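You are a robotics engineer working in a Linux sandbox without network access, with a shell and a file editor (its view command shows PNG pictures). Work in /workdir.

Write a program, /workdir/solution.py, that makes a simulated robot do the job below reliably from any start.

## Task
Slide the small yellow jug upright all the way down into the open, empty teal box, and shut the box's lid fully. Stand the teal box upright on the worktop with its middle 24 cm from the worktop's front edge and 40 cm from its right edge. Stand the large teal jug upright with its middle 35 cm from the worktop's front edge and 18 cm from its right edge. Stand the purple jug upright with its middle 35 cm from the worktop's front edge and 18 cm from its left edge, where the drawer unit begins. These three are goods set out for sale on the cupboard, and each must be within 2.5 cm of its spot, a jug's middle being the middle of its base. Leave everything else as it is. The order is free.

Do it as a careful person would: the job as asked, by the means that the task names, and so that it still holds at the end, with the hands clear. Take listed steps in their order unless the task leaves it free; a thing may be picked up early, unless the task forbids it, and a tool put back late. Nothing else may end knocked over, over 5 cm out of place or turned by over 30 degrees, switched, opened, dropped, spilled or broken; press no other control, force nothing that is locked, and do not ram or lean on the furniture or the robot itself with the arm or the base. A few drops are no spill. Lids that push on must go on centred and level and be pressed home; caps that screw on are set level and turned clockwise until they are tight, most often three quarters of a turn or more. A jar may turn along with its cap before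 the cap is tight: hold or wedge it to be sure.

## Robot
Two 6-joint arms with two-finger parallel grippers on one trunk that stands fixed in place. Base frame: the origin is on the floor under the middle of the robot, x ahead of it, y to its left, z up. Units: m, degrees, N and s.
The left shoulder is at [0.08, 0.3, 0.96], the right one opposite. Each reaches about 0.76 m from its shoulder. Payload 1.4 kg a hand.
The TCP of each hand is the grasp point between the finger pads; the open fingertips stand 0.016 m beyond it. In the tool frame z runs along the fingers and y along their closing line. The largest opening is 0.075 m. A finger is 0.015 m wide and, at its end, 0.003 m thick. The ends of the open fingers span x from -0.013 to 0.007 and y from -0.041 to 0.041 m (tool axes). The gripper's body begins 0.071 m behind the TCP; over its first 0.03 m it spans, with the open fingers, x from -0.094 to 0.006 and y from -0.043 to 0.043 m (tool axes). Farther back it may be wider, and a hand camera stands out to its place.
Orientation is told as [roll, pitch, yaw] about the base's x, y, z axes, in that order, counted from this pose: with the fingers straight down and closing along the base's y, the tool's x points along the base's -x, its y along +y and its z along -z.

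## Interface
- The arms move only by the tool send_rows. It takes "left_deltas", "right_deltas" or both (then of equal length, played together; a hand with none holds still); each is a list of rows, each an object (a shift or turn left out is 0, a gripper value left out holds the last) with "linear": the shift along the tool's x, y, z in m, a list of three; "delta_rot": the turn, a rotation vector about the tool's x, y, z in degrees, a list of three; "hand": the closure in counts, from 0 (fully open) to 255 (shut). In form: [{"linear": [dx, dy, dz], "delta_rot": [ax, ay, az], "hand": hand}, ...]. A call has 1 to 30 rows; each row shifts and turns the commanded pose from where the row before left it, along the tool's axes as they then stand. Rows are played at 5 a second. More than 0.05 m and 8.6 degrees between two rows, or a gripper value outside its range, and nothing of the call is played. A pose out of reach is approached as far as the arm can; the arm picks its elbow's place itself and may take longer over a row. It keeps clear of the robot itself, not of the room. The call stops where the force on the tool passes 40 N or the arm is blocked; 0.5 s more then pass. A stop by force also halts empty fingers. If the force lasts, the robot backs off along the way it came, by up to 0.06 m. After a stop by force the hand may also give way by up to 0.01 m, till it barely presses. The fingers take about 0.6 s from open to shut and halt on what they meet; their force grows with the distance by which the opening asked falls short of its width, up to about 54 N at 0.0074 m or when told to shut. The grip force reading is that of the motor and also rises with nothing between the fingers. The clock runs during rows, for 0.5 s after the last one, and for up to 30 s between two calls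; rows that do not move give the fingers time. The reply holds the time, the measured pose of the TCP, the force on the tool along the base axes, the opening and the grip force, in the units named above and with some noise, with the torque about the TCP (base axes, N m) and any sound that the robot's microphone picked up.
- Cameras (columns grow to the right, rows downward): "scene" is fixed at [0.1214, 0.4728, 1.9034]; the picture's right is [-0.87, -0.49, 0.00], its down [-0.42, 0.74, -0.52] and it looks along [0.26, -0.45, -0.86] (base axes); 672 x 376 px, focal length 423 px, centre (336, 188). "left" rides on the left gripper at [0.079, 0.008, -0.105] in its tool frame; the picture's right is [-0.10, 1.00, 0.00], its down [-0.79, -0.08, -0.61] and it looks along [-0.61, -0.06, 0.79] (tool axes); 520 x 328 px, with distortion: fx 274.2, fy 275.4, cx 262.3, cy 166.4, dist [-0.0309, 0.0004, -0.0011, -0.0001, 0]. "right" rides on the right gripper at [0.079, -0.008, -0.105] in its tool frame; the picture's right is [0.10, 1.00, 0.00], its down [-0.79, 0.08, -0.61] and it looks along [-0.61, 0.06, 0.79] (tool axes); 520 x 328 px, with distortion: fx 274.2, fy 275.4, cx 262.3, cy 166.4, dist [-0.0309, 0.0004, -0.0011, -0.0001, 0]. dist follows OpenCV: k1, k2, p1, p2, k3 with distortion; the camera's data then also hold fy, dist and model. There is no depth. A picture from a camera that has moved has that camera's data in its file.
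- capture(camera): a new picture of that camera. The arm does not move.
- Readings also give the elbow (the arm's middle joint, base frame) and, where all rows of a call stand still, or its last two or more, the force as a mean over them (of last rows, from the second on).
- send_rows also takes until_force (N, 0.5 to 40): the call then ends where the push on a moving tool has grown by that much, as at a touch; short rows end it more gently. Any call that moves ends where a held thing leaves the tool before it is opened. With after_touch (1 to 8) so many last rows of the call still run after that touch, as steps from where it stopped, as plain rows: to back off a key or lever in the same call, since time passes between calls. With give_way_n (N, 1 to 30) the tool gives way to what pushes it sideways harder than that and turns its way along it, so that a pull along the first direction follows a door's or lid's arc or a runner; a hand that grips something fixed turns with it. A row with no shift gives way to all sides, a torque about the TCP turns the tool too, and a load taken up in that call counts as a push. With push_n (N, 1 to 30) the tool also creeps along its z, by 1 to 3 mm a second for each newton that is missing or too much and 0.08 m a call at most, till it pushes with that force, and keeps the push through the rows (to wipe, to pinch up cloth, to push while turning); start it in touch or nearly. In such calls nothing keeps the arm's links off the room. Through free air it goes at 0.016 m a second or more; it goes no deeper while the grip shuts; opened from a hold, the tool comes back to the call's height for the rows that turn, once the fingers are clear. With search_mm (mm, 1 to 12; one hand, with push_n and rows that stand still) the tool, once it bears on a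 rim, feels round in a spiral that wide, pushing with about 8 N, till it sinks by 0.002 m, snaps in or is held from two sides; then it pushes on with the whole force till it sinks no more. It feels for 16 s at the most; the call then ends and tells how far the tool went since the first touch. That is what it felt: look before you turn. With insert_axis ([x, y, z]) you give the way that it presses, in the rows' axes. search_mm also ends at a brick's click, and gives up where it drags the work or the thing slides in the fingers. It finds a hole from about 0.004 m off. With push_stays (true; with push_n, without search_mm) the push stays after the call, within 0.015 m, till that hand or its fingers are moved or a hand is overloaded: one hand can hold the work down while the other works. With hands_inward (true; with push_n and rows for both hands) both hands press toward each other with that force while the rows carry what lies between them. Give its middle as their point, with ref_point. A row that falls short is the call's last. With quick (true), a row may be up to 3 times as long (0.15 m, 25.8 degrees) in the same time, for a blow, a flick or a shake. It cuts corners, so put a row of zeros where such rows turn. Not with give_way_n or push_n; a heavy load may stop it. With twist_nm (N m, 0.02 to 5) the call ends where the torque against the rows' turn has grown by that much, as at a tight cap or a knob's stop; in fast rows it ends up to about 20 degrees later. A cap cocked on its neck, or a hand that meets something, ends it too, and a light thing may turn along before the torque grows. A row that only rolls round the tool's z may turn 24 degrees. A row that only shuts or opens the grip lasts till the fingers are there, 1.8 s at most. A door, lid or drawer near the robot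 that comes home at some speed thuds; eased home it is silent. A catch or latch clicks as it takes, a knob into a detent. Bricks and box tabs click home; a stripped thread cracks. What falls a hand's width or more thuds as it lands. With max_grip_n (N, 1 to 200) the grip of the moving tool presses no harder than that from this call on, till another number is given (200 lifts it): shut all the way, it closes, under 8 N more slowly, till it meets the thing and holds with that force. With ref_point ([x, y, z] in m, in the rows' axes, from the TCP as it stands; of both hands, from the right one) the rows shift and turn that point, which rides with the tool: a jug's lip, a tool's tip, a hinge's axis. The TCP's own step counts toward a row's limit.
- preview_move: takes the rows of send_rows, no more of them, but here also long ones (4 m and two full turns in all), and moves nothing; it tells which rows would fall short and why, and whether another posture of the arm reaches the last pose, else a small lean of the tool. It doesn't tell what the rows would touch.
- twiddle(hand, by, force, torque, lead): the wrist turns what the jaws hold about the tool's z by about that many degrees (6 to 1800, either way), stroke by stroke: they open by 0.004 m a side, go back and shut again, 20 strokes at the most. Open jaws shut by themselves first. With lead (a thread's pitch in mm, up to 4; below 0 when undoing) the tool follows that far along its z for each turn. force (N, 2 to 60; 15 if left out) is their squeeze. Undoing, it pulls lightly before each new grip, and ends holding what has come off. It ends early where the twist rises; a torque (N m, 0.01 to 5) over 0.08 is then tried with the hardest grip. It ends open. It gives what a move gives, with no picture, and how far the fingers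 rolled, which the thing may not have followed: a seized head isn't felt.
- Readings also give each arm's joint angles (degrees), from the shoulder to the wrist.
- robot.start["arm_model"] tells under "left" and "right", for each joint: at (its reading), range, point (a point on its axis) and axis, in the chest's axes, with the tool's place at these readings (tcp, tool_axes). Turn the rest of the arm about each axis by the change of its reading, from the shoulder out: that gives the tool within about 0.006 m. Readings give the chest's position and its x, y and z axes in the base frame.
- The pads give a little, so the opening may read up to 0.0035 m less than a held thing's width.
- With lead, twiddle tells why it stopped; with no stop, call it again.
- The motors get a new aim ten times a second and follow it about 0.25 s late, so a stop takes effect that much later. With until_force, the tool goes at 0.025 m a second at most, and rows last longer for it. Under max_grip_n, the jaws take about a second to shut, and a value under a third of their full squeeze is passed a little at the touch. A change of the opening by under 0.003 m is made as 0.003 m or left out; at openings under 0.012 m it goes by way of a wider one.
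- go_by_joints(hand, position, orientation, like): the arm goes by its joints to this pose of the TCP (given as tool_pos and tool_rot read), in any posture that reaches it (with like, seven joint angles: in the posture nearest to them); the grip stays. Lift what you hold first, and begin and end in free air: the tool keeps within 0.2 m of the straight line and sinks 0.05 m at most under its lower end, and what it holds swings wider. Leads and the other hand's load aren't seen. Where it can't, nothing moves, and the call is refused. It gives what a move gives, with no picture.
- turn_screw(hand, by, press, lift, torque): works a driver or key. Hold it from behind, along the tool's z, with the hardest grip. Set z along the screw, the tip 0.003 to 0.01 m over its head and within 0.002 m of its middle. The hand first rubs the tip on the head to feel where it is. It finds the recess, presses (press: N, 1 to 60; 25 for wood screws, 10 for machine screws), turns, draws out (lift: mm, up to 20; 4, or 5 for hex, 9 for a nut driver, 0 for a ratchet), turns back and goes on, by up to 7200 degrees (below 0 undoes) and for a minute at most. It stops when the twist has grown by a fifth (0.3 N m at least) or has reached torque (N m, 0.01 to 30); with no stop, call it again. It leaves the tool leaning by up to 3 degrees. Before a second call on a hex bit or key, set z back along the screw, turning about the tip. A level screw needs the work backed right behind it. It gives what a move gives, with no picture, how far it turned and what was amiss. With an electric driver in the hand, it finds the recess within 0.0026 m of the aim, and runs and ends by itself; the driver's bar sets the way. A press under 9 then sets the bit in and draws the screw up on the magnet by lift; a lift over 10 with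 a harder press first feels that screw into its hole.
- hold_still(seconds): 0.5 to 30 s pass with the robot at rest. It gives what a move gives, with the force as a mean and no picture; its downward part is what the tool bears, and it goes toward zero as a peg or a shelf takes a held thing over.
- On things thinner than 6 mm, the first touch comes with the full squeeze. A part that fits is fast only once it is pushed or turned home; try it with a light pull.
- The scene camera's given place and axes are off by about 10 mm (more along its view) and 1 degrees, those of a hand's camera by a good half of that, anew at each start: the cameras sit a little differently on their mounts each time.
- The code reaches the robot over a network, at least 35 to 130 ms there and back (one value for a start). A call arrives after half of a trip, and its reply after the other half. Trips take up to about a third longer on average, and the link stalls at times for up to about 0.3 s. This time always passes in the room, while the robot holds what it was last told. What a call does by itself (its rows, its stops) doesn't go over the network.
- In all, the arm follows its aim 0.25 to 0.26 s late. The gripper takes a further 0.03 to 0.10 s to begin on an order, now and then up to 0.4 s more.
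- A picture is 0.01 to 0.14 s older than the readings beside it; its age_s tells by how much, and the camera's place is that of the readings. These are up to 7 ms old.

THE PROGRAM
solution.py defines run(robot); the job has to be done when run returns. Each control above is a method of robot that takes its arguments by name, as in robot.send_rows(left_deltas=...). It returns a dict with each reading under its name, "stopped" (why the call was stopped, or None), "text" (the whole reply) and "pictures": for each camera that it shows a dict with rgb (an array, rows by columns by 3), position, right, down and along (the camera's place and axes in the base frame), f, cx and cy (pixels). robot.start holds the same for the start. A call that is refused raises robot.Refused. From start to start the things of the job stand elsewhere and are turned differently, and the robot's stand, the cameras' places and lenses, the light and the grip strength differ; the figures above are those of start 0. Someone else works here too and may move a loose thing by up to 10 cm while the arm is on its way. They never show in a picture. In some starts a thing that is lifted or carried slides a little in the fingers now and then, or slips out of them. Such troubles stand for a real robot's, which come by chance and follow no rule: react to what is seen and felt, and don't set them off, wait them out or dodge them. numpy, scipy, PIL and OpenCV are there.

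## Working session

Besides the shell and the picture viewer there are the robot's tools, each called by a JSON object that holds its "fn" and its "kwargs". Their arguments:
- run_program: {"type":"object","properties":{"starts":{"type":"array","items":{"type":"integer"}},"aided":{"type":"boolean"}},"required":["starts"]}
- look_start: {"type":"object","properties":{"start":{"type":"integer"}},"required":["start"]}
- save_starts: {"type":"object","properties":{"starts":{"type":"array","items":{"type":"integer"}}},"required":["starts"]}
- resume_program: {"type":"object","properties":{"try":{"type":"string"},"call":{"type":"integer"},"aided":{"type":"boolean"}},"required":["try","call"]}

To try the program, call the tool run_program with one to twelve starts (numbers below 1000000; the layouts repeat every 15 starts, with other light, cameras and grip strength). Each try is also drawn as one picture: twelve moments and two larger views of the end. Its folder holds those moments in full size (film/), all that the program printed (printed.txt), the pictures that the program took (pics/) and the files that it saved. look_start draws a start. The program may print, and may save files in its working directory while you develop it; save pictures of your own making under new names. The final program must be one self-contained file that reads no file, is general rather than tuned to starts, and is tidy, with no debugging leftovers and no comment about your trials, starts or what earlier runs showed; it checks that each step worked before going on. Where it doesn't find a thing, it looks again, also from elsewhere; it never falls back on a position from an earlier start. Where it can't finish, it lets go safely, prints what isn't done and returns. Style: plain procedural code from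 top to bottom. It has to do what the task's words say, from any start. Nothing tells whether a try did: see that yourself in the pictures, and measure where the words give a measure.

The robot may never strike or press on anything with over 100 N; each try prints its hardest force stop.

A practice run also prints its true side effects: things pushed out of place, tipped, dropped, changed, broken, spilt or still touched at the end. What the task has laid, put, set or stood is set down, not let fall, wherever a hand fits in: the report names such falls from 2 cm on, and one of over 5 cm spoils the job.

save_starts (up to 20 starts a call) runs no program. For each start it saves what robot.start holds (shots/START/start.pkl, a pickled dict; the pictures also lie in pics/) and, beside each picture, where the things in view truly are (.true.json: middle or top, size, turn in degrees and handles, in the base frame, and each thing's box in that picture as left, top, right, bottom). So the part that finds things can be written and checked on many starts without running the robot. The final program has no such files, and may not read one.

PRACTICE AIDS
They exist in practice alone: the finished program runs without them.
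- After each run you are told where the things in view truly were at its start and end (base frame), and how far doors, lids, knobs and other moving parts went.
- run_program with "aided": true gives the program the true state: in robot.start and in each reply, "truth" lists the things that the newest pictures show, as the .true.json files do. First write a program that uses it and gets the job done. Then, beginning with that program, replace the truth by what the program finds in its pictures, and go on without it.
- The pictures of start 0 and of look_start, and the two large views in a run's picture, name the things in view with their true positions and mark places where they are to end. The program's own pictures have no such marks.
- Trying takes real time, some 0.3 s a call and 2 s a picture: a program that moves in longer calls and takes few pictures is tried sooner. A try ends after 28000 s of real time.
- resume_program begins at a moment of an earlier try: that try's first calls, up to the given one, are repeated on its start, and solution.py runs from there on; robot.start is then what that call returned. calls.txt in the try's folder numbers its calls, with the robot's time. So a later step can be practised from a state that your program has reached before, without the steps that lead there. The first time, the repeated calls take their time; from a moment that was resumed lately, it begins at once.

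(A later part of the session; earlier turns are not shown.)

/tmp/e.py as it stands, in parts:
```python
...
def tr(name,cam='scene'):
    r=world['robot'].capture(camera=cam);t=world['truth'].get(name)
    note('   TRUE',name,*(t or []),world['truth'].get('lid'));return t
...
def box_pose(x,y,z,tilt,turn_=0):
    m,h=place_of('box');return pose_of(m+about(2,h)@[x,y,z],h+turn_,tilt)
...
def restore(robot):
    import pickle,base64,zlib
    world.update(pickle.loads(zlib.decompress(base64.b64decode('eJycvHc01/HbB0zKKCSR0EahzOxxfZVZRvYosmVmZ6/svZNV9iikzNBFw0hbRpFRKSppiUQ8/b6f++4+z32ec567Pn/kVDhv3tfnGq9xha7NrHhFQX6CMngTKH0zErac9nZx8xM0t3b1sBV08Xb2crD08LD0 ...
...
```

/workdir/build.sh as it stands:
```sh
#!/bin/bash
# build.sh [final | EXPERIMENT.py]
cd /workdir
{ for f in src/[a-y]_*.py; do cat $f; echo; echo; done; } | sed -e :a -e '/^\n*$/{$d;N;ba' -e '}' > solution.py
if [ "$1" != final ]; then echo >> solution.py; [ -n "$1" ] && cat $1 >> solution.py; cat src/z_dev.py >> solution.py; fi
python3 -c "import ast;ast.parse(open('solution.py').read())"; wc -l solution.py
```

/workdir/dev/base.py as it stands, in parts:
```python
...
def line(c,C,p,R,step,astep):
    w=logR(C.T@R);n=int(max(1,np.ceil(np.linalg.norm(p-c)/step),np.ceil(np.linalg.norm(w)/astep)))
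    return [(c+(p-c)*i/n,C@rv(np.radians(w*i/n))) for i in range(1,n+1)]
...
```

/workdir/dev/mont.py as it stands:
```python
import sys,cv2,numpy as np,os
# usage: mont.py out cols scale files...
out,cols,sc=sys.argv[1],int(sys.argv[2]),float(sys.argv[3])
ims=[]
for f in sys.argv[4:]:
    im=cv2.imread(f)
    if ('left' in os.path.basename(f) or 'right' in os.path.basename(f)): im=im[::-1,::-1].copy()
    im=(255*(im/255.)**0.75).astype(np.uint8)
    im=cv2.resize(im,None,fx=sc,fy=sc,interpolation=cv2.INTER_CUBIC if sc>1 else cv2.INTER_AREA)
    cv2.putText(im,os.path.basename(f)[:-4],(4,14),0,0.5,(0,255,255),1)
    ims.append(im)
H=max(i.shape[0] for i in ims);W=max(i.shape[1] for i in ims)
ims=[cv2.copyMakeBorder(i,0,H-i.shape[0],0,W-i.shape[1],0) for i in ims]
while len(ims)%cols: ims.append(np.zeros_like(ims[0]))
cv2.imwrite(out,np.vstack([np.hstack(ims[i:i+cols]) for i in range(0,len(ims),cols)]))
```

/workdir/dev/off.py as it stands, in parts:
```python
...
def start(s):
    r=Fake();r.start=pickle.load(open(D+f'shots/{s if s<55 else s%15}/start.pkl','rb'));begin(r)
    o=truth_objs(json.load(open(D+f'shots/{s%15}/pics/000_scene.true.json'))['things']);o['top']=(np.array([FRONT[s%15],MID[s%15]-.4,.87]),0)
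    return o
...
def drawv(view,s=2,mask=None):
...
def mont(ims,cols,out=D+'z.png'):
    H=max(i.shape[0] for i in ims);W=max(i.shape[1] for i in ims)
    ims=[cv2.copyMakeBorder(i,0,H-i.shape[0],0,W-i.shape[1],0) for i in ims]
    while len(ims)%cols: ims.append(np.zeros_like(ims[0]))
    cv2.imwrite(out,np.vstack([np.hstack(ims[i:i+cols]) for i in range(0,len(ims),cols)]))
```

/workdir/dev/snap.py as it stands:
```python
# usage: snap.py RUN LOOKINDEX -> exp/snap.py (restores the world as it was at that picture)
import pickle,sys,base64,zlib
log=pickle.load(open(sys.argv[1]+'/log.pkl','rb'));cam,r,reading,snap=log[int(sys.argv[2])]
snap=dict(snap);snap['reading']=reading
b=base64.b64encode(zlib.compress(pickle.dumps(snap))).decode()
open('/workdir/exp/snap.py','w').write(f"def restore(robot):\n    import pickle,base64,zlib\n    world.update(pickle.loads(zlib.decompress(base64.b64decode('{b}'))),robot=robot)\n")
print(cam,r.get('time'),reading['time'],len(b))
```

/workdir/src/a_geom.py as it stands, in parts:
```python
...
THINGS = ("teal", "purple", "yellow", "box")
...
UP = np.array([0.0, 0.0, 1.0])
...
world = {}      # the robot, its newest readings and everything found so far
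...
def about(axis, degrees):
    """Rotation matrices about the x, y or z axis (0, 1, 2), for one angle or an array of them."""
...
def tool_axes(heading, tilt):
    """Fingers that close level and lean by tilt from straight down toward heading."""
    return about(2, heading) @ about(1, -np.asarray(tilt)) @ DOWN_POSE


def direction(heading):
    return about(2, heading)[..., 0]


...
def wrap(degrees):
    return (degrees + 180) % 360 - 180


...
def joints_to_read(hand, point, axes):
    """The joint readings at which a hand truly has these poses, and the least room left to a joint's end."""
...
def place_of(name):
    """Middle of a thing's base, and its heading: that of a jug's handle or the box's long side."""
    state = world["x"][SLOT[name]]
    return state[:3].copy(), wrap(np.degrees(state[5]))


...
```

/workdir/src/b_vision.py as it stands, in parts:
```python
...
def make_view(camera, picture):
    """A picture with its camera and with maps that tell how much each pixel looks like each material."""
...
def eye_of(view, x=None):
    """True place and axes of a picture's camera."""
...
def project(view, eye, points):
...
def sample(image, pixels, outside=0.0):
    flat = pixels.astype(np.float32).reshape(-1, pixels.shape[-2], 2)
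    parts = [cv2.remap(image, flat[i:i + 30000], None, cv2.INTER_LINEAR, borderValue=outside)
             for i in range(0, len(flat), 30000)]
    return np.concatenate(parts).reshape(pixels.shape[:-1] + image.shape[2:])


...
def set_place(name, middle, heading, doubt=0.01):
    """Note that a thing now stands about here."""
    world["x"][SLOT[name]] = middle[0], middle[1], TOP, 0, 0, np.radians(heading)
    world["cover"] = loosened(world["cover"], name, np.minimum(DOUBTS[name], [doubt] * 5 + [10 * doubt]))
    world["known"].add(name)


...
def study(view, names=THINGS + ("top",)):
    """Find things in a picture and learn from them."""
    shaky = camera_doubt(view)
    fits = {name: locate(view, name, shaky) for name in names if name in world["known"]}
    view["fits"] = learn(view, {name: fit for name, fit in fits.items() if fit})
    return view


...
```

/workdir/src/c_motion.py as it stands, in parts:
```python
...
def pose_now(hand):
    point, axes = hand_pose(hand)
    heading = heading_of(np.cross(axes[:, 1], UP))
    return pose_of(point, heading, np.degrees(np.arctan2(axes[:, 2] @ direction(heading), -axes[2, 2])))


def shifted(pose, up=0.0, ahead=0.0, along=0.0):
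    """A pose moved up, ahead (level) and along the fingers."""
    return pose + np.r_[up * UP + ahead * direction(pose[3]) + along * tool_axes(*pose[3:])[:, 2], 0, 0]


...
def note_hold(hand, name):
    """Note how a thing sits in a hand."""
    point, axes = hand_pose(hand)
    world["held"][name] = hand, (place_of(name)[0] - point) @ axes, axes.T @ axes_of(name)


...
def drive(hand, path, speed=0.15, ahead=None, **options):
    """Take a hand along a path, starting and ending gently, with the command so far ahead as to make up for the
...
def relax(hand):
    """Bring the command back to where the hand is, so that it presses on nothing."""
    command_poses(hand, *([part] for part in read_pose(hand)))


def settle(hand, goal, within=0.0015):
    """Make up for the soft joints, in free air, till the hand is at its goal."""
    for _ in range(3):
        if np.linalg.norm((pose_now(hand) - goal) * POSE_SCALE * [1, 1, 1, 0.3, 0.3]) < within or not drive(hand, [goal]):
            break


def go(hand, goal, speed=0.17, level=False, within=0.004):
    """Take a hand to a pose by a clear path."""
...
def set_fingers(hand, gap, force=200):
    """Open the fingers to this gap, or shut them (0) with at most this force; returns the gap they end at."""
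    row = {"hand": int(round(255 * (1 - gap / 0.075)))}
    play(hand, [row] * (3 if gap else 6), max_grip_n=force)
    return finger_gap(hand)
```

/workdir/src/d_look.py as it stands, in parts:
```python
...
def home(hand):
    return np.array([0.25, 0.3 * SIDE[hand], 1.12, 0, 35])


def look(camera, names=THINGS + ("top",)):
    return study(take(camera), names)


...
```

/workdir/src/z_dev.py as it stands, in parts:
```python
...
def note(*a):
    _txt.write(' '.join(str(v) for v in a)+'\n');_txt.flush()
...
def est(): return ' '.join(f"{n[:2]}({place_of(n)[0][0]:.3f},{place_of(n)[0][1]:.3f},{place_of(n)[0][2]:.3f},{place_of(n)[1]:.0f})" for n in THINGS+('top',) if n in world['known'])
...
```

{"fn": "resume_program", "kwargs": {"try": "011_start2", "call": 164, "aided": true}}

```text
start 2: the program ran to its end; ended at 230 s after 48 calls; force stops 0; side effects: none; picture: runs/012_start2/film.png
truly, at the start (base frame, m): small vacuum jug middle [0.552, -0.159, 0.945], turned 60.0 degrees; small jug box middle [0.589, 0.091, 0.966], turned -180.0 degrees; small jug box lid middle [0.589, 0.003, 1.103], turned to 133.6 degrees (shut 0.0, open 170.0); large vacuum jug middle [0.474, -0.399, 0.972], turned -180.0 degrees; medium vacuum jug middle [0.495, 0.299, 0.957], turned -180.0 degrees; medium jug lid middle [0.511, 0.299, 1.04], turned 180.0 degrees; large jug lid middle [0.49, -0.399, 1.07], turned 180.0 degrees; small jug lid middle [0.544, -0.173, 1.015], turned 60.0 degrees; right store cupboard door middle [0.397, -0.249, 0.491], turned to 0.0 degrees (shut 0.0, open 108.0); left store cupboard door middle [0.397, 0.149, 0.491], turned to 0.0 degrees (shut 0.0, open 108.0)
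truly, at the end (base frame, m): small jug box middle [0.619, -0.055, 0.966], turned -171.0 degrees; small jug box lid middle [0.619, -0.054, 1.061], turned to -0.0 degrees (shut 0.0, open 170.0); large vacuum jug middle [0.693, -0.288, 0.972], turned -172.0 degrees; medium vacuum jug middle [0.495, 0.299, 0.957], turned -180.0 degrees; medium jug lid middle [0.511, 0.299, 1.04], turned 180.0 degrees; large jug lid middle [0.71, -0.285, 1.07], turned -172.0 degrees
truly, parts that move: small jug box lid turns from 0 (shut) to 170 (open) degrees: 133.6 at the start, -0 to 136.7 on the way, -0 at the end; right store cupboard door turns from 0 (shut) to 108 (open) degrees: 0 at the start, 0 to 0 on the way, 0 at the end; left store cupboard door turns from 0 (shut) to 108 (open) degrees: 0 at the start, 0 to 0 on the way, 0 at the end
```

```bash
cd /workdir && cut -c1-230 runs/012_start2/log.txt; ls runs/012_start2/pics | tail -30 | tr '\n' ' '
```

```text
  #1 t190 r7 (0.420,-0.140,1.156,19.4,55.9) F4,3,5 g71.8/0  S0.0,-0.1,-0.3,1.2,-0.1,0.0
  #2 t190 r1 (0.417,-0.141,1.152,20.2,55.0) F-1,1,-1 g71.8/0  S0.0,0.3,-0.2,0.6,0.0,0.2
LOOK 0 r te46/81 pu31/84 bo39/76 to19/100 | te(0.711,-0.285,0.870,-170,t0) pu(0.511,0.302,0.870,-180,t0) ye(0.642,-0.047,0.870,-178,t0) bo(0.620,-0.054,0.870,8,t0) T:ye(0.642,-0.047,0.873,-178,t0) T:pu(0.511,0.299,0.870,-180,t0) T
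  #4 t192 l6 (0.327,0.118,1.120,-30.8,45.0) F1,-3,4 g74.5/0  S0.3,-0.7,0.9,-0.4,-0.2,-0.0
LOOK 1 l te33/75 bo62/72 to42/100 |
LOOK 2 s te37/82 pu69/73 bo76/88 to74/100 |
  #7 t195 r6 (0.416,-0.143,1.152,20.2,55.0) F1,1,2 g0.0/37  S-0.0,0.3,-0.2,0.6,0.1,0.1
  #8 t197 r8 (0.570,-0.194,1.100,23.3,64.4) F-2,0,2 g0.0/37  S-0.4,0.9,-0.8,0.2,-0.6,-0.2
  #9 t198 r1 (0.574,-0.196,1.096,23.4,64.1) F-6,0,-4 g0.0/36  S-0.3,0.4,-0.8,-0.4,-0.5,-0.5
  #10 t199 r1 (0.577,-0.195,1.102,23.8,65.3) F4,1,3 g0.0/37  S-0.2,0.0,-0.6,0.1,-0.4,-0.3
   TRUE box [ 0.619 -0.055  0.87 ] 9.0 0 130.9
  #12 t201 r5 (0.596,-0.183,1.097,24.1,65.5) F-5,-1,-3 g0.0/36  S0.1,0.8,-0.9,0.0,0.2,0.3
   TRUE box [ 0.619 -0.055  0.87 ] 9.0 0 125.6
  #14 t203 r6 (0.599,-0.147,1.124,23.9,65.8) F-5,-2,-3 g0.0/38  S0.3,1.4,-2.3,1.7,0.7,0.3
   TRUE box [ 0.619 -0.055  0.87 ] 9.0 0 104.8
LOOK 6 l te32/76 bo51/59 to42/100 | T:ye(0.643,-0.047,0.873,-178,t0) T:bo(0.619,-0.055,0.870,9,t0) T:yl(0.643,-0.048,1.018,-178,t0) T:lid=104.8
  #17 t205 r6 (0.594,-0.112,1.135,23.6,65.2) F-2,-2,-1 g0.0/37  S0.3,1.2,-1.9,1.6,0.6,0.5
   TRUE box [ 0.619 -0.055  0.87 ] 9.0 0 84.8
LOOK 8 l te32/76 bo50/58 to42/100 | T:lid=84.8
  #20 t207 r6 (0.585,-0.079,1.125,23.4,64.1) F-5,-3,-3 g0.0/37  S0.4,1.4,-1.5,0.2,0.4,0.5
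   TRUE box [ 0.619 -0.055  0.87 ] 9.0 0 51.4
LOOK 10 l te28/70 bo48/56 to42/100 | T:lid=51.4
  #23 t209 r5 (0.588,-0.056,1.117,23.6,65.9) F0,-0,2 g0.0/37  S0.4,0.9,0.1,0.0,0.3,0.6
   TRUE box [ 0.619 -0.055  0.87 ] 9.0 0 33.6
LOOK 12 l te23/79 bo45/56 to42/100 | T:lid=33.6
  #26 t211 r5 (0.584,-0.045,1.093,23.6,64.8) F2,0,2 g0.0/37  S0.2,0.5,0.4,-0.1,0.2,0.6
   TRUE box [ 0.619 -0.055  0.87 ] 9.0 0 12.5
LOOK 14 l bo30/67 to42/100 | T:lid=12.5
  #29 t213 r7 (0.595,-0.032,1.088,23.8,64.8) F-5,-3,-2 g0.0/37  S0.4,1.7,-1.5,1.7,0.5,0.5
   TRUE box [ 0.619 -0.055  0.87 ] 9.0 0 7.8

  #31 t215 r6 (0.597,-0.031,1.088,23.9,65.6) F1,0,2 g0.0/37  S0.4,1.4,-0.4,1.6,0.6,0.5
   TRUE box [ 0.619 -0.055  0.87 ] 9.0 0 7.7

  #33 t217 r7 (0.599,-0.029,1.082,23.7,66.2) F-5,-3,1 g0.0/37  S0.3,1.1,0.0,2.2,0.3,0.3
   TRUE box [ 0.619 -0.055  0.87 ] 9.0 0 3.5

  #35 t219 r7 (0.600,-0.027,1.076,23.7,66.9) F3,1,3 g0.0/37  thud S0.1,1.2,-0.2,2.9,0.3,0.2
   TRUE box [ 0.619 -0.055  0.87 ] 9.0 0 -0.0

  #37 t222 r8 (0.603,-0.026,1.076,23.5,68.1) F2,1,4 g0.0/37  S0.1,1.1,0.6,3.4,-0.0,0.3
   TRUE box [ 0.619 -0.055  0.87 ] 9.0 0 -0.0

  #39 t224 r9 (0.605,-0.024,1.075,23.4,70.0) F1,-0,4 g0.0/37  S-0.0,1.4,0.6,5.0,-0.3,0.1
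   TRUE box [ 0.619 -0.055  0.87 ] 9.0 0 -0.0
0|right_gripper_force: 37.1|right_joint angles: [27.5, 30.9, 0.0, 70.1, 10.7, 94.3, 3.5]|right_elbow: [0.198, -0.228, 1.186]|right joints allow a turn about the tool's z of: [110.0, -120.0]|chest position: [-0.0002, 0.0002, 0.96]|
  #41 t226 r7 (0.594,-0.031,1.117,23.7,63.8) F-2,-2,-2 g0.0/37  S0.1,1.3,-1.9,1.4,0.1,0.4
   TRUE box [ 0.619 -0.055  0.87 ] 9.0 0 -0.0
  #43 t228 r9 (0.425,-0.136,1.128,20.0,44.8) F3,2,3 g0.0/37  S-0.3,-0.0,-0.8,1.4,-0.1,0.2
  #44 t229 r1 (0.420,-0.140,1.130,19.8,44.8) F2,2,2 g0.0/37  S-0.2,-0.3,-0.3,0.9,-0.2,0.0
LOOK 22 r te64/83 pu42/86 to24/100 | T:lid=-0.0
LOOK 23 l te28/72 bo34/63 to42/100 |
LOOK 24 s te41/89 pu69/73 to74/103 |
   TRUE box [ 0.619 -0.055  0.87 ] 9.0 0 -0.0
real 68.47515630722046
217_scene.json 217_scene.png 218_left.json 218_left.png 220_scene.json 220_scene.png 221_left.json 221_left.png 223_scene.json 223_scene.png 225_scene.json 225_scene.png 227_scene.json 227_scene.png 229_scene.json 229_scene.png 231_scene.json 231_scene.png 233_scene.json 233_scene.png 235_scene.json 235_scene.png 238_right.json 238_right.png 239_left.json 239_left.png 240_scene.json 240_scene.png 241_scene.json 241_scene.png 
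```

```bash
cd /workdir/runs/012_start2/pics && ls | grep -v scene | grep png | tr '\n' ' '; python3 ../../../dev/mont.py ../../../z.png 3 1 $(ls *left.png | tail -5) 238_right.png
```

```text
193_right.png 196_right.png 198_left.png 209_left.png 212_left.png 215_left.png 218_left.png 221_left.png 238_right.png 239_left.png 
```

View /workdir/z.png

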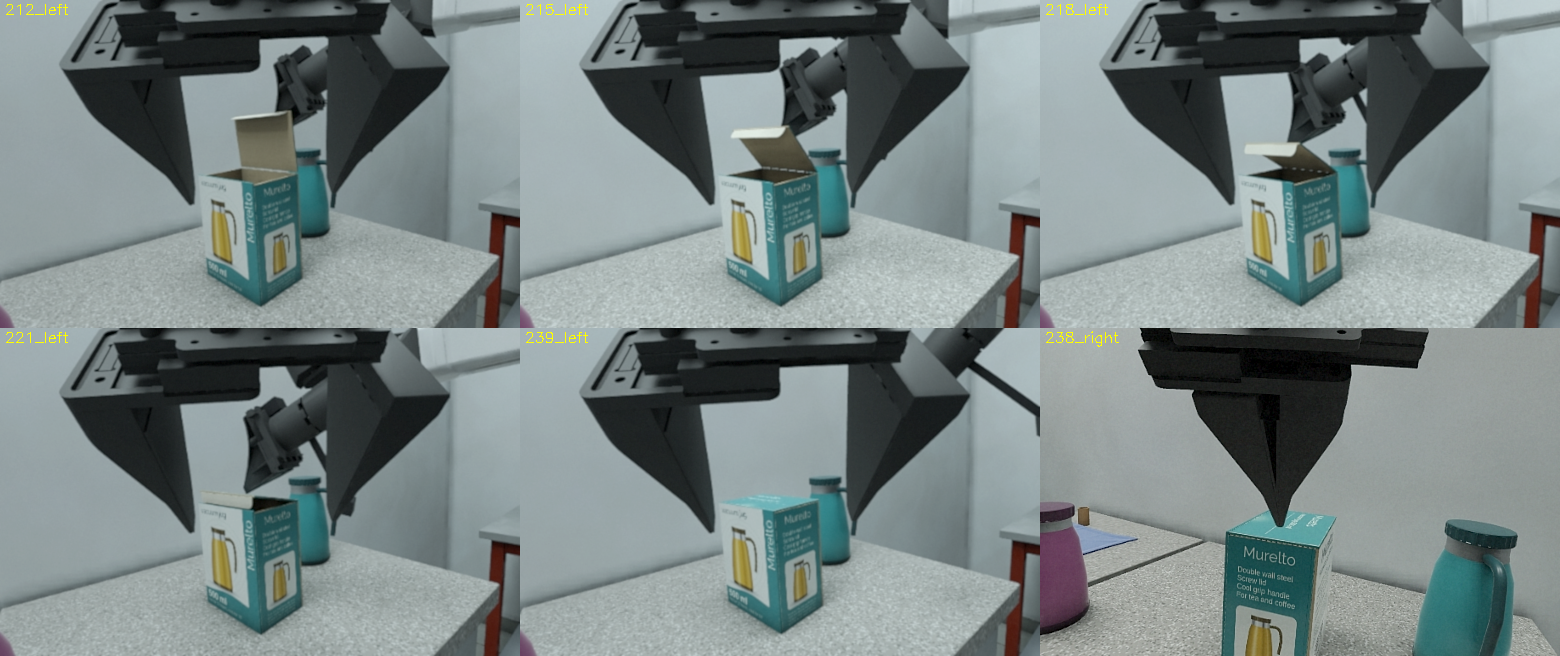

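```bash
cd /workdir && cat > dev/reach.py <<'E'
from off import *
o=start(2)
def room(hand,P):
    P=np.array(P,float);return joints_to_read(hand,P[...,:3],tool_axes(P[...,3],P[...,4]))[1]
# entry: tool tilt T, grasp tilt G, base at the box's middle+0.0165
for G,T in ((50,58),(50,62),(46,58)):
  print('grasp',G,'entry tool',T)
  for h in (-15,0,15,25):
    row=[]
    for y in (-0.25,-0.2,-0.15,-0.1,-0.05,0):
        xs=np.arange(0.3,0.7,0.005);lean=np.radians(T-G)
        P=[[*(np.array([x,y,0])+direction(h)*(0.0165-0.15*np.sin(lean))+UP*(1.06+0.012+0.15*np.cos(lean)+0.045*np.sin(lean))),h,T] for x in xs]
        ok=room('right',P)>4
        row.append(f"{xs[ok].max():.3f}" if ok.any() else '  -  ')
    print('  h',h,*row)
print('left pinch: least y of the box middle, by x')
for gx in (-0.045,-0.015):
 for T in (50,60,70):
  for h in (-15,0,10,20):
    row=[]
    for x in (0.40,0.45,0.50,0.55,0.6):
        ys=np.arange(-0.3,0.3,0.005)
        P=[[*(np.array([x,y,0.87])+about(2,h)@[gx,0.052,0.19]),h,T] for y in ys]
        ok=room('left',P)>8
        row.append(f"{ys[ok].min():.3f}" if ok.any() else '  -  ')
    print('  gx',gx,'T',T,'h',h,*row)
E
cd dev && python3 reach.py
```

```text
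grasp 50 entry tool 58
  h -15 0.520 0.495 0.455   -     -     -  
  h 0 0.535 0.525 0.500 0.465 0.400   -  
  h 15 0.535 0.530 0.515 0.495 0.455 0.395
  h 25 0.525 0.525 0.515 0.495 0.470 0.425
grasp 50 entry tool 62
  h -15 0.555 0.535 0.500   -     -     -  
  h 0 0.575 0.565 0.545 0.510 0.460   -  
  h 15 0.575 0.570 0.555 0.535 0.505 0.460
  h 25 0.560 0.560 0.555 0.540 0.515 0.480
grasp 46 entry tool 58
  h -15 0.525 0.500 0.460   -     -     -  
  h 0 0.545 0.530 0.510 0.470 0.405   -  
  h 15 0.545 0.540 0.525 0.500 0.465 0.405
  h 25 0.530 0.530 0.525 0.505 0.480 0.435
left pinch: least y of the box middle, by x
  gx -0.045 T 50 h -15 -0.215 -0.195 -0.160 -0.120 -0.060
  gx -0.045 T 50 h 0 -0.170 -0.150 -0.125 -0.090 -0.040
  gx -0.045 T 50 h 10 -0.110 -0.110 -0.090 -0.055 -0.010
  gx -0.045 T 50 h 20 -0.020 -0.040 -0.040 -0.015 0.030
  gx -0.045 T 60 h -15 -0.260 -0.240 -0.215 -0.180 -0.135
  gx -0.045 T 60 h 0 -0.200 -0.190 -0.170 -0.140 -0.105
  gx -0.045 T 60 h 10 -0.145 -0.145 -0.130 -0.105 -0.070
  gx -0.045 T 60 h 20 -0.040 -0.070 -0.080 -0.055 -0.025
  gx -0.045 T 70 h -15 -0.300 -0.285 -0.265 -0.235 -0.195
  gx -0.045 T 70 h 0 -0.235 -0.230 -0.215 -0.190 -0.155
  gx -0.045 T 70 h 10 -0.175 -0.175 -0.165 -0.145 -0.120
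  gx -0.045 T 70 h 20 -0.050 -0.100 -0.105 -0.090 -0.070
  gx -0.015 T 50 h -15 -0.195 -0.170 -0.130 -0.080 -0.005
  gx -0.015 T 50 h 0 -0.160 -0.135 -0.105 -0.060 0.005
  gx -0.015 T 50 h 10 -0.115 -0.105 -0.075 -0.035 0.025
  gx -0.015 T 50 h 20 -0.045 -0.055 -0.040 -0.005 0.055
  gx -0.015 T 60 h -15 -0.240 -0.220 -0.190 -0.150 -0.095
  gx -0.015 T 60 h 0 -0.195 -0.180 -0.155 -0.120 -0.075
  gx -0.015 T 60 h 10 -0.155 -0.140 -0.120 -0.090 -0.045
  gx -0.015 T 60 h 20 -0.070 -0.090 -0.075 -0.050 -0.010
  gx -0.015 T 70 h -15 -0.285 -0.265 -0.240 -0.205 -0.160
  gx -0.015 T 70 h 0 -0.235 -0.220 -0.200 -0.170 -0.130
  gx -0.015 T 70 h 10 -0.180 -0.175 -0.160 -0.135 -0.100
  gx -0.015 T 70 h 20 -0.090 -0.120 -0.110 -0.090 -0.060
```

```bash
cd /workdir && cat > dev/rv.py <<'E'
# usage: rv.py RUN look... : redo study on logged pictures and draw them (red: model, green: edges used); -t puts things at their truth first
from off import *
import sys
def load(run): return pickle.load(open(glob.glob(D+f'runs/{run}*')[0]+'/log.pkl','rb'))
def enter(log,i):
    cam,r,reading,snap=log[i]
    world.clear();world.update(pickle.loads(pickle.dumps(snap)));world['reading']=reading
    return make_view(cam,r['pictures'][cam])
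def terr(n):
    t=world.get('truth',{}).get(n)
    if t is None: return ''
    p,h=place_of(n);return f"{n[:2]}:{((p-t[0])*1000).round(1)} {wrap(h-t[1]):.1f}"
if __name__=='__main__':
    log=load(sys.argv[1]);ims=[]
    for i in sys.argv[2:]:
        v=enter(log,int(i));study(v)
        print(i,v['camera'],{k:(len(f['points']),round(f['share'],2)) for k,f in v['fits'].items()},*[terr(n) for n in THINGS])
        ims.append(drawv(v,1.5))
    mont(ims,2)
E
cd dev; grep -n "^LOOK" ../runs/010_start2/log.txt | cut -c1-70 | sed -n 14,30p; python3 rv.py 010 30 33 28 34
```

```text
20:LOOK 6 r to43/100 |
23:LOOK 7 r te61/77 ye84/89 | ye(0.546,-0.172,0.870,60,t0)
34:LOOK 8 r te53/82 to18/100 | te(0.709,-0.283,0.870,-170,t0) T:te(0.7
37:LOOK 9 r te61/82 ye38/63 |
38:LOOK 10 s te84/92 pu69/73 ye64/79 bo79/92 to76/99 |
49:LOOK 13 r te58/76 ye28/52 | ye(0.540,-0.172,0.878,63,t0) T:ye(0.543
59:LOOK 16 r te39/91 ye37/58 to16/100 | ye(0.444,-0.387,0.870,97,t0) T
60:LOOK 17 s te87/93 pu68/72 ye44/76 bo80/93 to83/100 |
84:LOOK 22 l  | ye(0.438,-0.391,0.870,179,t0) T:ye(0.437,-0.391,0.870,
89:LOOK 23 l  |
109:LOOK 28 l te35/67 ye35/70 bo37/63 to15/94 | bo(0.460,-0.182,0.870,
110:LOOK 29 s te86/91 pu68/72 ye30/71 bo27/55 to74/100 |
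113:LOOK 30 r te52/87 |
114:LOOK 31 s te86/91 pu69/73 ye23/74 bo26/53 to73/99 |
123:LOOK 33 r te26/76 ye24/49 | ye(0.437,-0.390,0.881,-180,t1) T:ye(0.
125:LOOK 34 l te40/77 bo39/67 to19/100 | ye(0.461,-0.373,1.093,-180,t4
126:LOOK 35 s te86/91 pu69/73 ye40/82 bo27/55 to76/100 |
30 right {'teal': (52, np.float64(0.87))} te:[ 1.8  1.8 -0. ] 1.6 pu:[-2.   3.9  0.1] 0.0 ye:[-0.1 -1.1  0. ] 1.2 bo:[-2.  -2.9 -0. ] 4.6
33 right {'teal': (26, np.float64(0.76)), 'yellow': (24, np.float64(0.49))} te:[ 1.7  1.6 -0. ] 1.6 pu:[-2.   3.8  0.1] 0.0 ye:[ 0.1 -0.7  1. ] 2.5 bo:[-1.9 -2.4 -0. ] 4.2
28 left {'teal': (35, np.float64(0.67)), 'yellow': (35, np.float64(0.7)), 'box': (37, np.float64(0.63)), 'top': (15, np.float64(0.94))} te:[ 1.6  2.4 -0. ] 1.6 pu:[-2.1  4.5  0.1] 0.0 ye:[ 0.  -2.6  0. ] 1.2 bo:[-1.8 -4.1 -0. ] 5.3
34 left {'teal': (40, np.float64(0.77)), 'box': (39, np.float64(0.67)), 'top': (19, np.float64(1.0))} te:[1.8 1.6 0. ] 1.6 pu:[-2.1  3.9  0.1] 0.0 ye:[ 4.9 -0.3  5.4] 2.4 bo:[-2.1 -2.8 -0.1] 4.7
```

View /workdir/z.png

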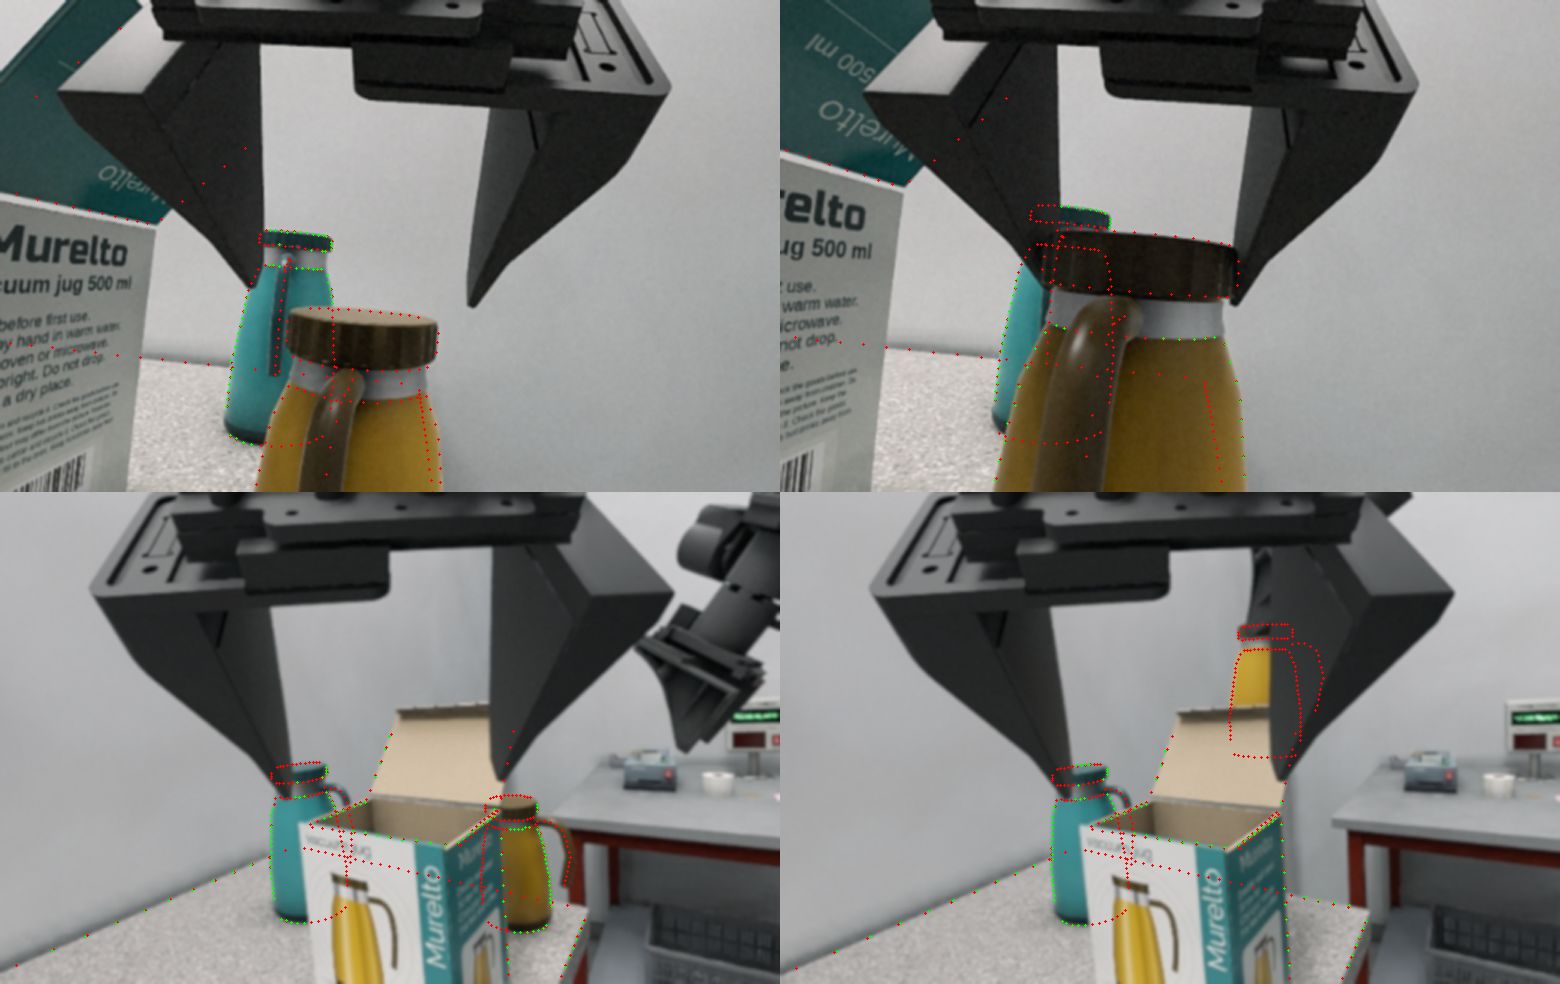

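```bash
cd /workdir/dev && cat > rect.py <<'E'
from rv import *
def face(v,o,u,w,nu,nw,truth):
    m,h=truth;P=np.array(o)+np.arange(-10,nu+10,0.5)[None,:,None]*1e-3*np.array(u)+np.arange(-10,nw+10,0.5)[:,None,None]*1e-3*np.array(w)
    px=project(v,eye_of(v),P@about(2,h).T+m)
    im=(np.clip(sample(v['image'],px)[:,:,::-1]*0.62,0,1)**0.8*255).astype(np.uint8).copy()
    cv2.rectangle(im,(20,20),(20+2*nu,20+2*nw),(0,0,255),1)
    for k in range(0,nu,10): cv2.line(im,(20+2*k,12),(20+2*k,20),(0,0,255))
    for k in range(0,nw,10): cv2.line(im,(12,20+2*k),(20,20+2*k),(0,0,255))
    return im
ims=[]
for run,i,faces in (('012',1,'LF'),('012',23,'L'),('012',22,'FR'),('010',30,'R'),('010',28,'L'),('012',2,'L')):
    log=load(run);v=enter(log,i);study(v);t=world['truth']['box'][:2]
    for f in faces:
        if f=='L': ims.append(face(v,[0.0735,0.0525,0.19],[-1,0,0],[0,0,-1],147,190,t))
        if f=='R': ims.append(face(v,[-0.0735,-0.0525,0.19],[1,0,0],[0,0,-1],147,190,t))
        if f=='F': ims.append(face(v,[-0.0735,0.0525,0.19],[0,-1,0],[0,0,-1],105,190,t))
mont(ims,4)
E
python3 rect.py
```

```text
(no output)
```

View /workdir/z.png

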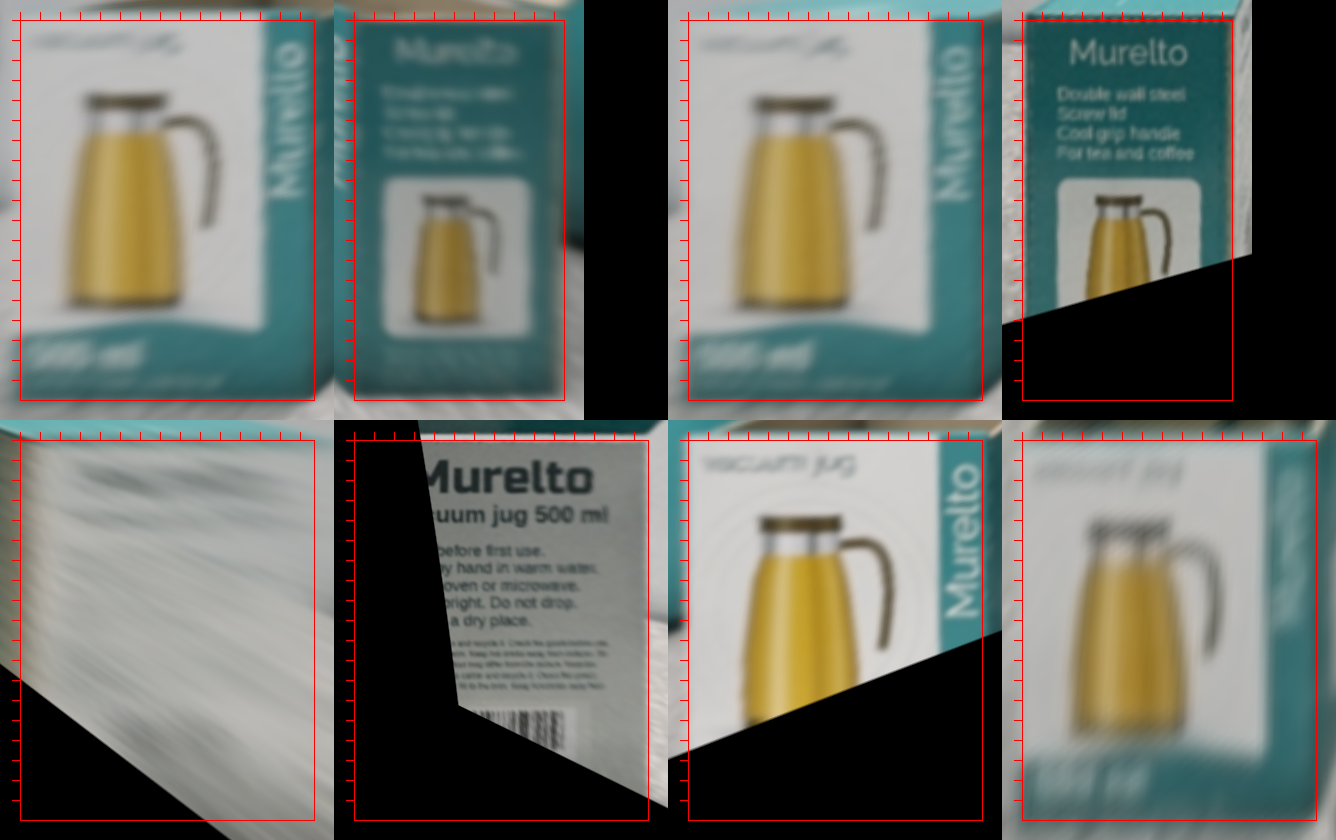

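```bash
cd /workdir && cat > exp/e7.py <<'E'
def run(robot):
    restore(robot);hand='right'
    set_place('box',(0.619,-0.055),8,0.001);set_place('yellow',(0.6425,-0.0474),-178,0.001);world['packed']={'box','yellow'}
    go('left',home('left'))
    set_fingers(hand,0.03)
    g=box_pose(-0.015,0.0515,0.182,65)
    go(hand,shifted(g,up=0.035,along=-0.015));look(hand);g=box_pose(-0.015,0.0515,0.182,65)
    drive(hand,[g],0.04);settle(hand,g);set_fingers(hand,0);note_hold(hand,'box');tr('box')
    up=shifted(g,up=0.008);drive(hand,[up],0.04);tr('box');settle(hand,up,0.003);tr('box')
    e=up+[-0.08,-0.04,0,0,0];drive(hand,[e],0.07);tr('box')
    e=up+[-0.16,-0.07,0,-4,0];drive(hand,[e],0.07);tr('box')
    e=up+[-0.08,-0.04,0,0,0];drive(hand,[e],0.07);tr('box')
    e=up+[0.03,0.0,0,5,0];drive(hand,[e],0.07);tr('box');settle(hand,e,0.003);tr('box');note(est())
    drive(hand,[shifted(e,up=-0.009)],0.03,ahead=0);relax(hand);tr('box');set_fingers(hand,0.03);tr('box');note(est())
    world['held'].clear()
    drive(hand,[shifted(pose_now(hand),up=0.035,along=-0.015)],0.05);tr('box');tr('yellow')
E
cat exp/common.py exp/snap.py exp/e7.py > /tmp/e.py && ./build.sh /tmp/e.py
```

```text
1072 solution.py
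```

{"fn": "resume_program", "kwargs": {"try": "011_start2", "call": 164, "aided": true}}

```text
start 2: the program ran to its end; ended at 224 s after 37 calls; force stops 0; side effects: none; picture: runs/013_start2/film.png
truly, at the start (base frame, m): small vacuum jug middle [0.552, -0.159, 0.945], turned 60.0 degrees; small jug box middle [0.589, 0.091, 0.966], turned -180.0 degrees; small jug box lid middle [0.589, 0.003, 1.103], turned to 133.6 degrees (shut 0.0, open 170.0); large vacuum jug middle [0.474, -0.399, 0.972], turned -180.0 degrees; medium vacuum jug middle [0.495, 0.299, 0.957], turned -180.0 degrees; medium jug lid middle [0.511, 0.299, 1.04], turned 180.0 degrees; large jug lid middle [0.49, -0.399, 1.07], turned 180.0 degrees; small jug lid middle [0.544, -0.173, 1.015], turned 60.0 degrees; right store cupboard door middle [0.397, -0.249, 0.491], turned to 0.0 degrees (shut 0.0, open 108.0); left store cupboard door middle [0.397, 0.149, 0.491], turned to 0.0 degrees (shut 0.0, open 108.0)
truly, at the end (base frame, m): small jug box middle [0.652, -0.052, 0.966], turned -167.0 degrees; small jug box lid middle [0.672, -0.137, 1.104], turned to 132.7 degrees (shut 0.0, open 170.0); large vacuum jug middle [0.693, -0.288, 0.972], turned -172.0 degrees; medium vacuum jug middle [0.495, 0.299, 0.957], turned -180.0 degrees; small jug lid middle [0.675, -0.043, 1.018], turned -174.0 degrees; medium jug lid middle [0.511, 0.299, 1.04], turned 180.0 degrees; large jug lid middle [0.71, -0.285, 1.07], turned -172.0 degrees
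truly, parts that move: small jug box lid turns from 0 (shut) to 170 (open) degrees: 133.6 at the start, 132.7 to 134.4 on the way, 132.7 at the end; right store cupboard door turns from 0 (shut) to 108 (open) degrees: 0 at the start, 0 to 0 on the way, 0 at the end; left store cupboard door turns from 0 (shut) to 108 (open) degrees: 0 at the start, 0 to 0 on the way, 0 at the end
```

```bash
cd /workdir && cut -c1-150 runs/013_start2/log.txt
```

```text
  #1 t191 l13 (0.250,0.299,1.119,-0.1,35.5) F1,-3,1 g74.5/0  S0.4,-0.4,0.4,0.3,0.4,0.3
  #2 t192 r3 (0.548,-0.061,1.143,9.1,61.9) F5,2,2 g30.4/0  S0.2,-0.3,-0.8,0.9,0.5,0.2
  #3 t194 r5 (0.577,-0.011,1.100,8.2,64.7) F-9,-8,-6 g30.4/0  S0.2,1.2,-1.4,-0.3,0.7,0.2
  #4 t195 r1 (0.584,-0.008,1.092,7.9,64.7) F-6,-4,-4 g30.4/0  S0.2,0.6,-0.5,-0.9,0.5,0.2
LOOK 0 r  | te(0.712,-0.283,0.870,-170,t0) pu(0.511,0.304,0.870,-180,t0) ye(0.642,-0.047,0.870,-178,t0) bo(0.619,-0.055,0.870,8,t0) T:ye(0.642,-0.047,
  #6 t197 r8 (0.597,-0.003,1.060,7.7,66.3) F-1,0,1 g30.4/0  S-0.2,0.7,0.3,-0.5,-0.3,-0.1
  #7 t198 r1 (0.597,-0.005,1.048,7.8,65.0) F2,3,2 g30.4/0  S-0.4,0.6,-0.7,0.4,-0.7,-0.1
  #8 t199 r1 (0.598,-0.007,1.048,8.3,64.8) F-6,-3,-4 g30.4/0  S-0.2,0.7,-1.6,1.2,-0.1,-0.0
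  #9 t199 r1 (0.598,-0.006,1.052,8.3,64.8) F-7,-5,-4 g30.4/0  S-0.0,0.5,-1.3,1.0,0.3,0.0
  #10 t201 r6 (0.598,-0.006,1.053,8.3,65.1) F-3,-2,-1 g2.3/51  S-0.0,0.6,-1.3,1.1,0.4,-0.0
   TRUE box [ 0.619 -0.055  0.87 ] 8.0 0 133.9
  #12 t202 r1 (0.597,-0.005,1.054,8.3,64.4) F-6,-4,-5 g2.3/51  S-0.0,0.3,-1.6,1.2,0.8,-0.2
   TRUE box [ 0.618 -0.055  0.87 ] 8.0 1 133.7
  #14 t203 r1 (0.597,-0.007,1.055,8.1,64.2) F-8,-4,-4 g2.3/51  S0.2,-0.0,-1.7,0.9,1.2,-0.5
  #15 t204 r1 (0.596,-0.005,1.055,8.3,64.1) F-5,-4,-4 g2.3/51  S0.2,-0.3,-1.6,0.2,1.7,-0.7
  #16 t205 r1 (0.595,-0.006,1.056,8.1,63.9) F-6,-4,-5 g2.3/51  S0.1,-0.6,-1.3,-1.0,1.9,-1.1
   TRUE box [ 0.615 -0.057  0.87 ] 8.0 1 133.6
  #18 t207 r9 (0.520,-0.047,1.055,7.7,64.3) F8,5,1 g2.3/51  S0.3,-1.6,-0.5,-1.6,1.8,-1.1
   TRUE box [ 0.54  -0.098  0.87 ] 8.0 1 133.4
  #20 t210 r9 (0.435,-0.076,1.055,4.7,64.1) F4,2,-1 g2.3/51  S0.2,-1.7,-0.8,-2.2,2.3,-0.7
   TRUE box [ 0.452 -0.129  0.87 ] 5.0 1 133.3
  #22 t212 r9 (0.509,-0.050,1.056,7.2,63.9) F-4,-3,-4 g2.3/51  S-0.2,-0.7,-1.9,-3.5,1.2,-1.3
   TRUE box [ 0.526 -0.1    0.87 ] 7.0 1 133.2
  #24 t215 r12 (0.627,-0.008,1.056,12.7,64.6) F-14,-7,-9 g2.3/51  S-0.1,-0.5,-3.0,-3.2,0.9,-1.3
   TRUE box [ 0.65  -0.055  0.87 ] 13.0 1 133.0
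  #26 t216 r1 (0.626,-0.006,1.056,13.0,64.2) F-14,-8,-8 g2.3/51  S-0.1,-0.9,-2.4,-4.1,1.0,-1.3
  #27 t217 r1 (0.627,-0.006,1.057,12.9,64.5) F-1,-1,-2 g2.3/51  S-0.2,-1.3,-2.1,-4.5,0.8,-1.4
  #28 t218 r1 (0.627,-0.006,1.057,13.0,64.5) F-3,-1,-4 g2.3/52  S-0.1,-1.6,-1.9,-4.4,0.9,-1.4
   TRUE box [ 0.651 -0.053  0.87 ] 13.0 1 132.9
te(0.712,-0.283,0.870,-170) pu(0.511,0.304,0.870,-180) ye(0.642,-0.047,0.870,-178) bo(0.651,-0.055,0.874,13) to(0.365,-0.445,0.870,0)
  #30 t220 r5 (0.627,-0.005,1.053,13.1,65.0) F5,4,3 g2.3/51  S-0.1,-0.3,1.0,-0.7,0.1,-0.2
  #31 t220 r1 (0.627,-0.004,1.054,13.1,65.0) F1,1,1 g2.3/51  S-0.0,-0.0,0.1,-0.0,-0.0,-0.1
   TRUE box [ 0.652 -0.052  0.87 ] 13.0 0 132.7
  #33 t222 r3 (0.627,-0.004,1.054,13.1,65.0) F-0,-0,0 g30.4/0  S-0.0,0.0,0.0,-0.0,-0.0,-0.1
   TRUE box [ 0.652 -0.052  0.87 ] 13.0 0 132.7
te(0.712,-0.283,0.870,-170) pu(0.511,0.304,0.870,-180) ye(0.642,-0.047,0.870,-178) bo(0.652,-0.051,0.870,13) to(0.365,-0.445,0.870,0)
  #35 t224 r7 (0.617,-0.009,1.081,13.2,64.3) F7,4,1 g30.4/0  S0.3,0.0,-2.8,2.1,0.4,0.1
   TRUE box [ 0.652 -0.052  0.87 ] 13.0 0 132.7
   TRUE yellow 132.7
real 41.69579887390137
```

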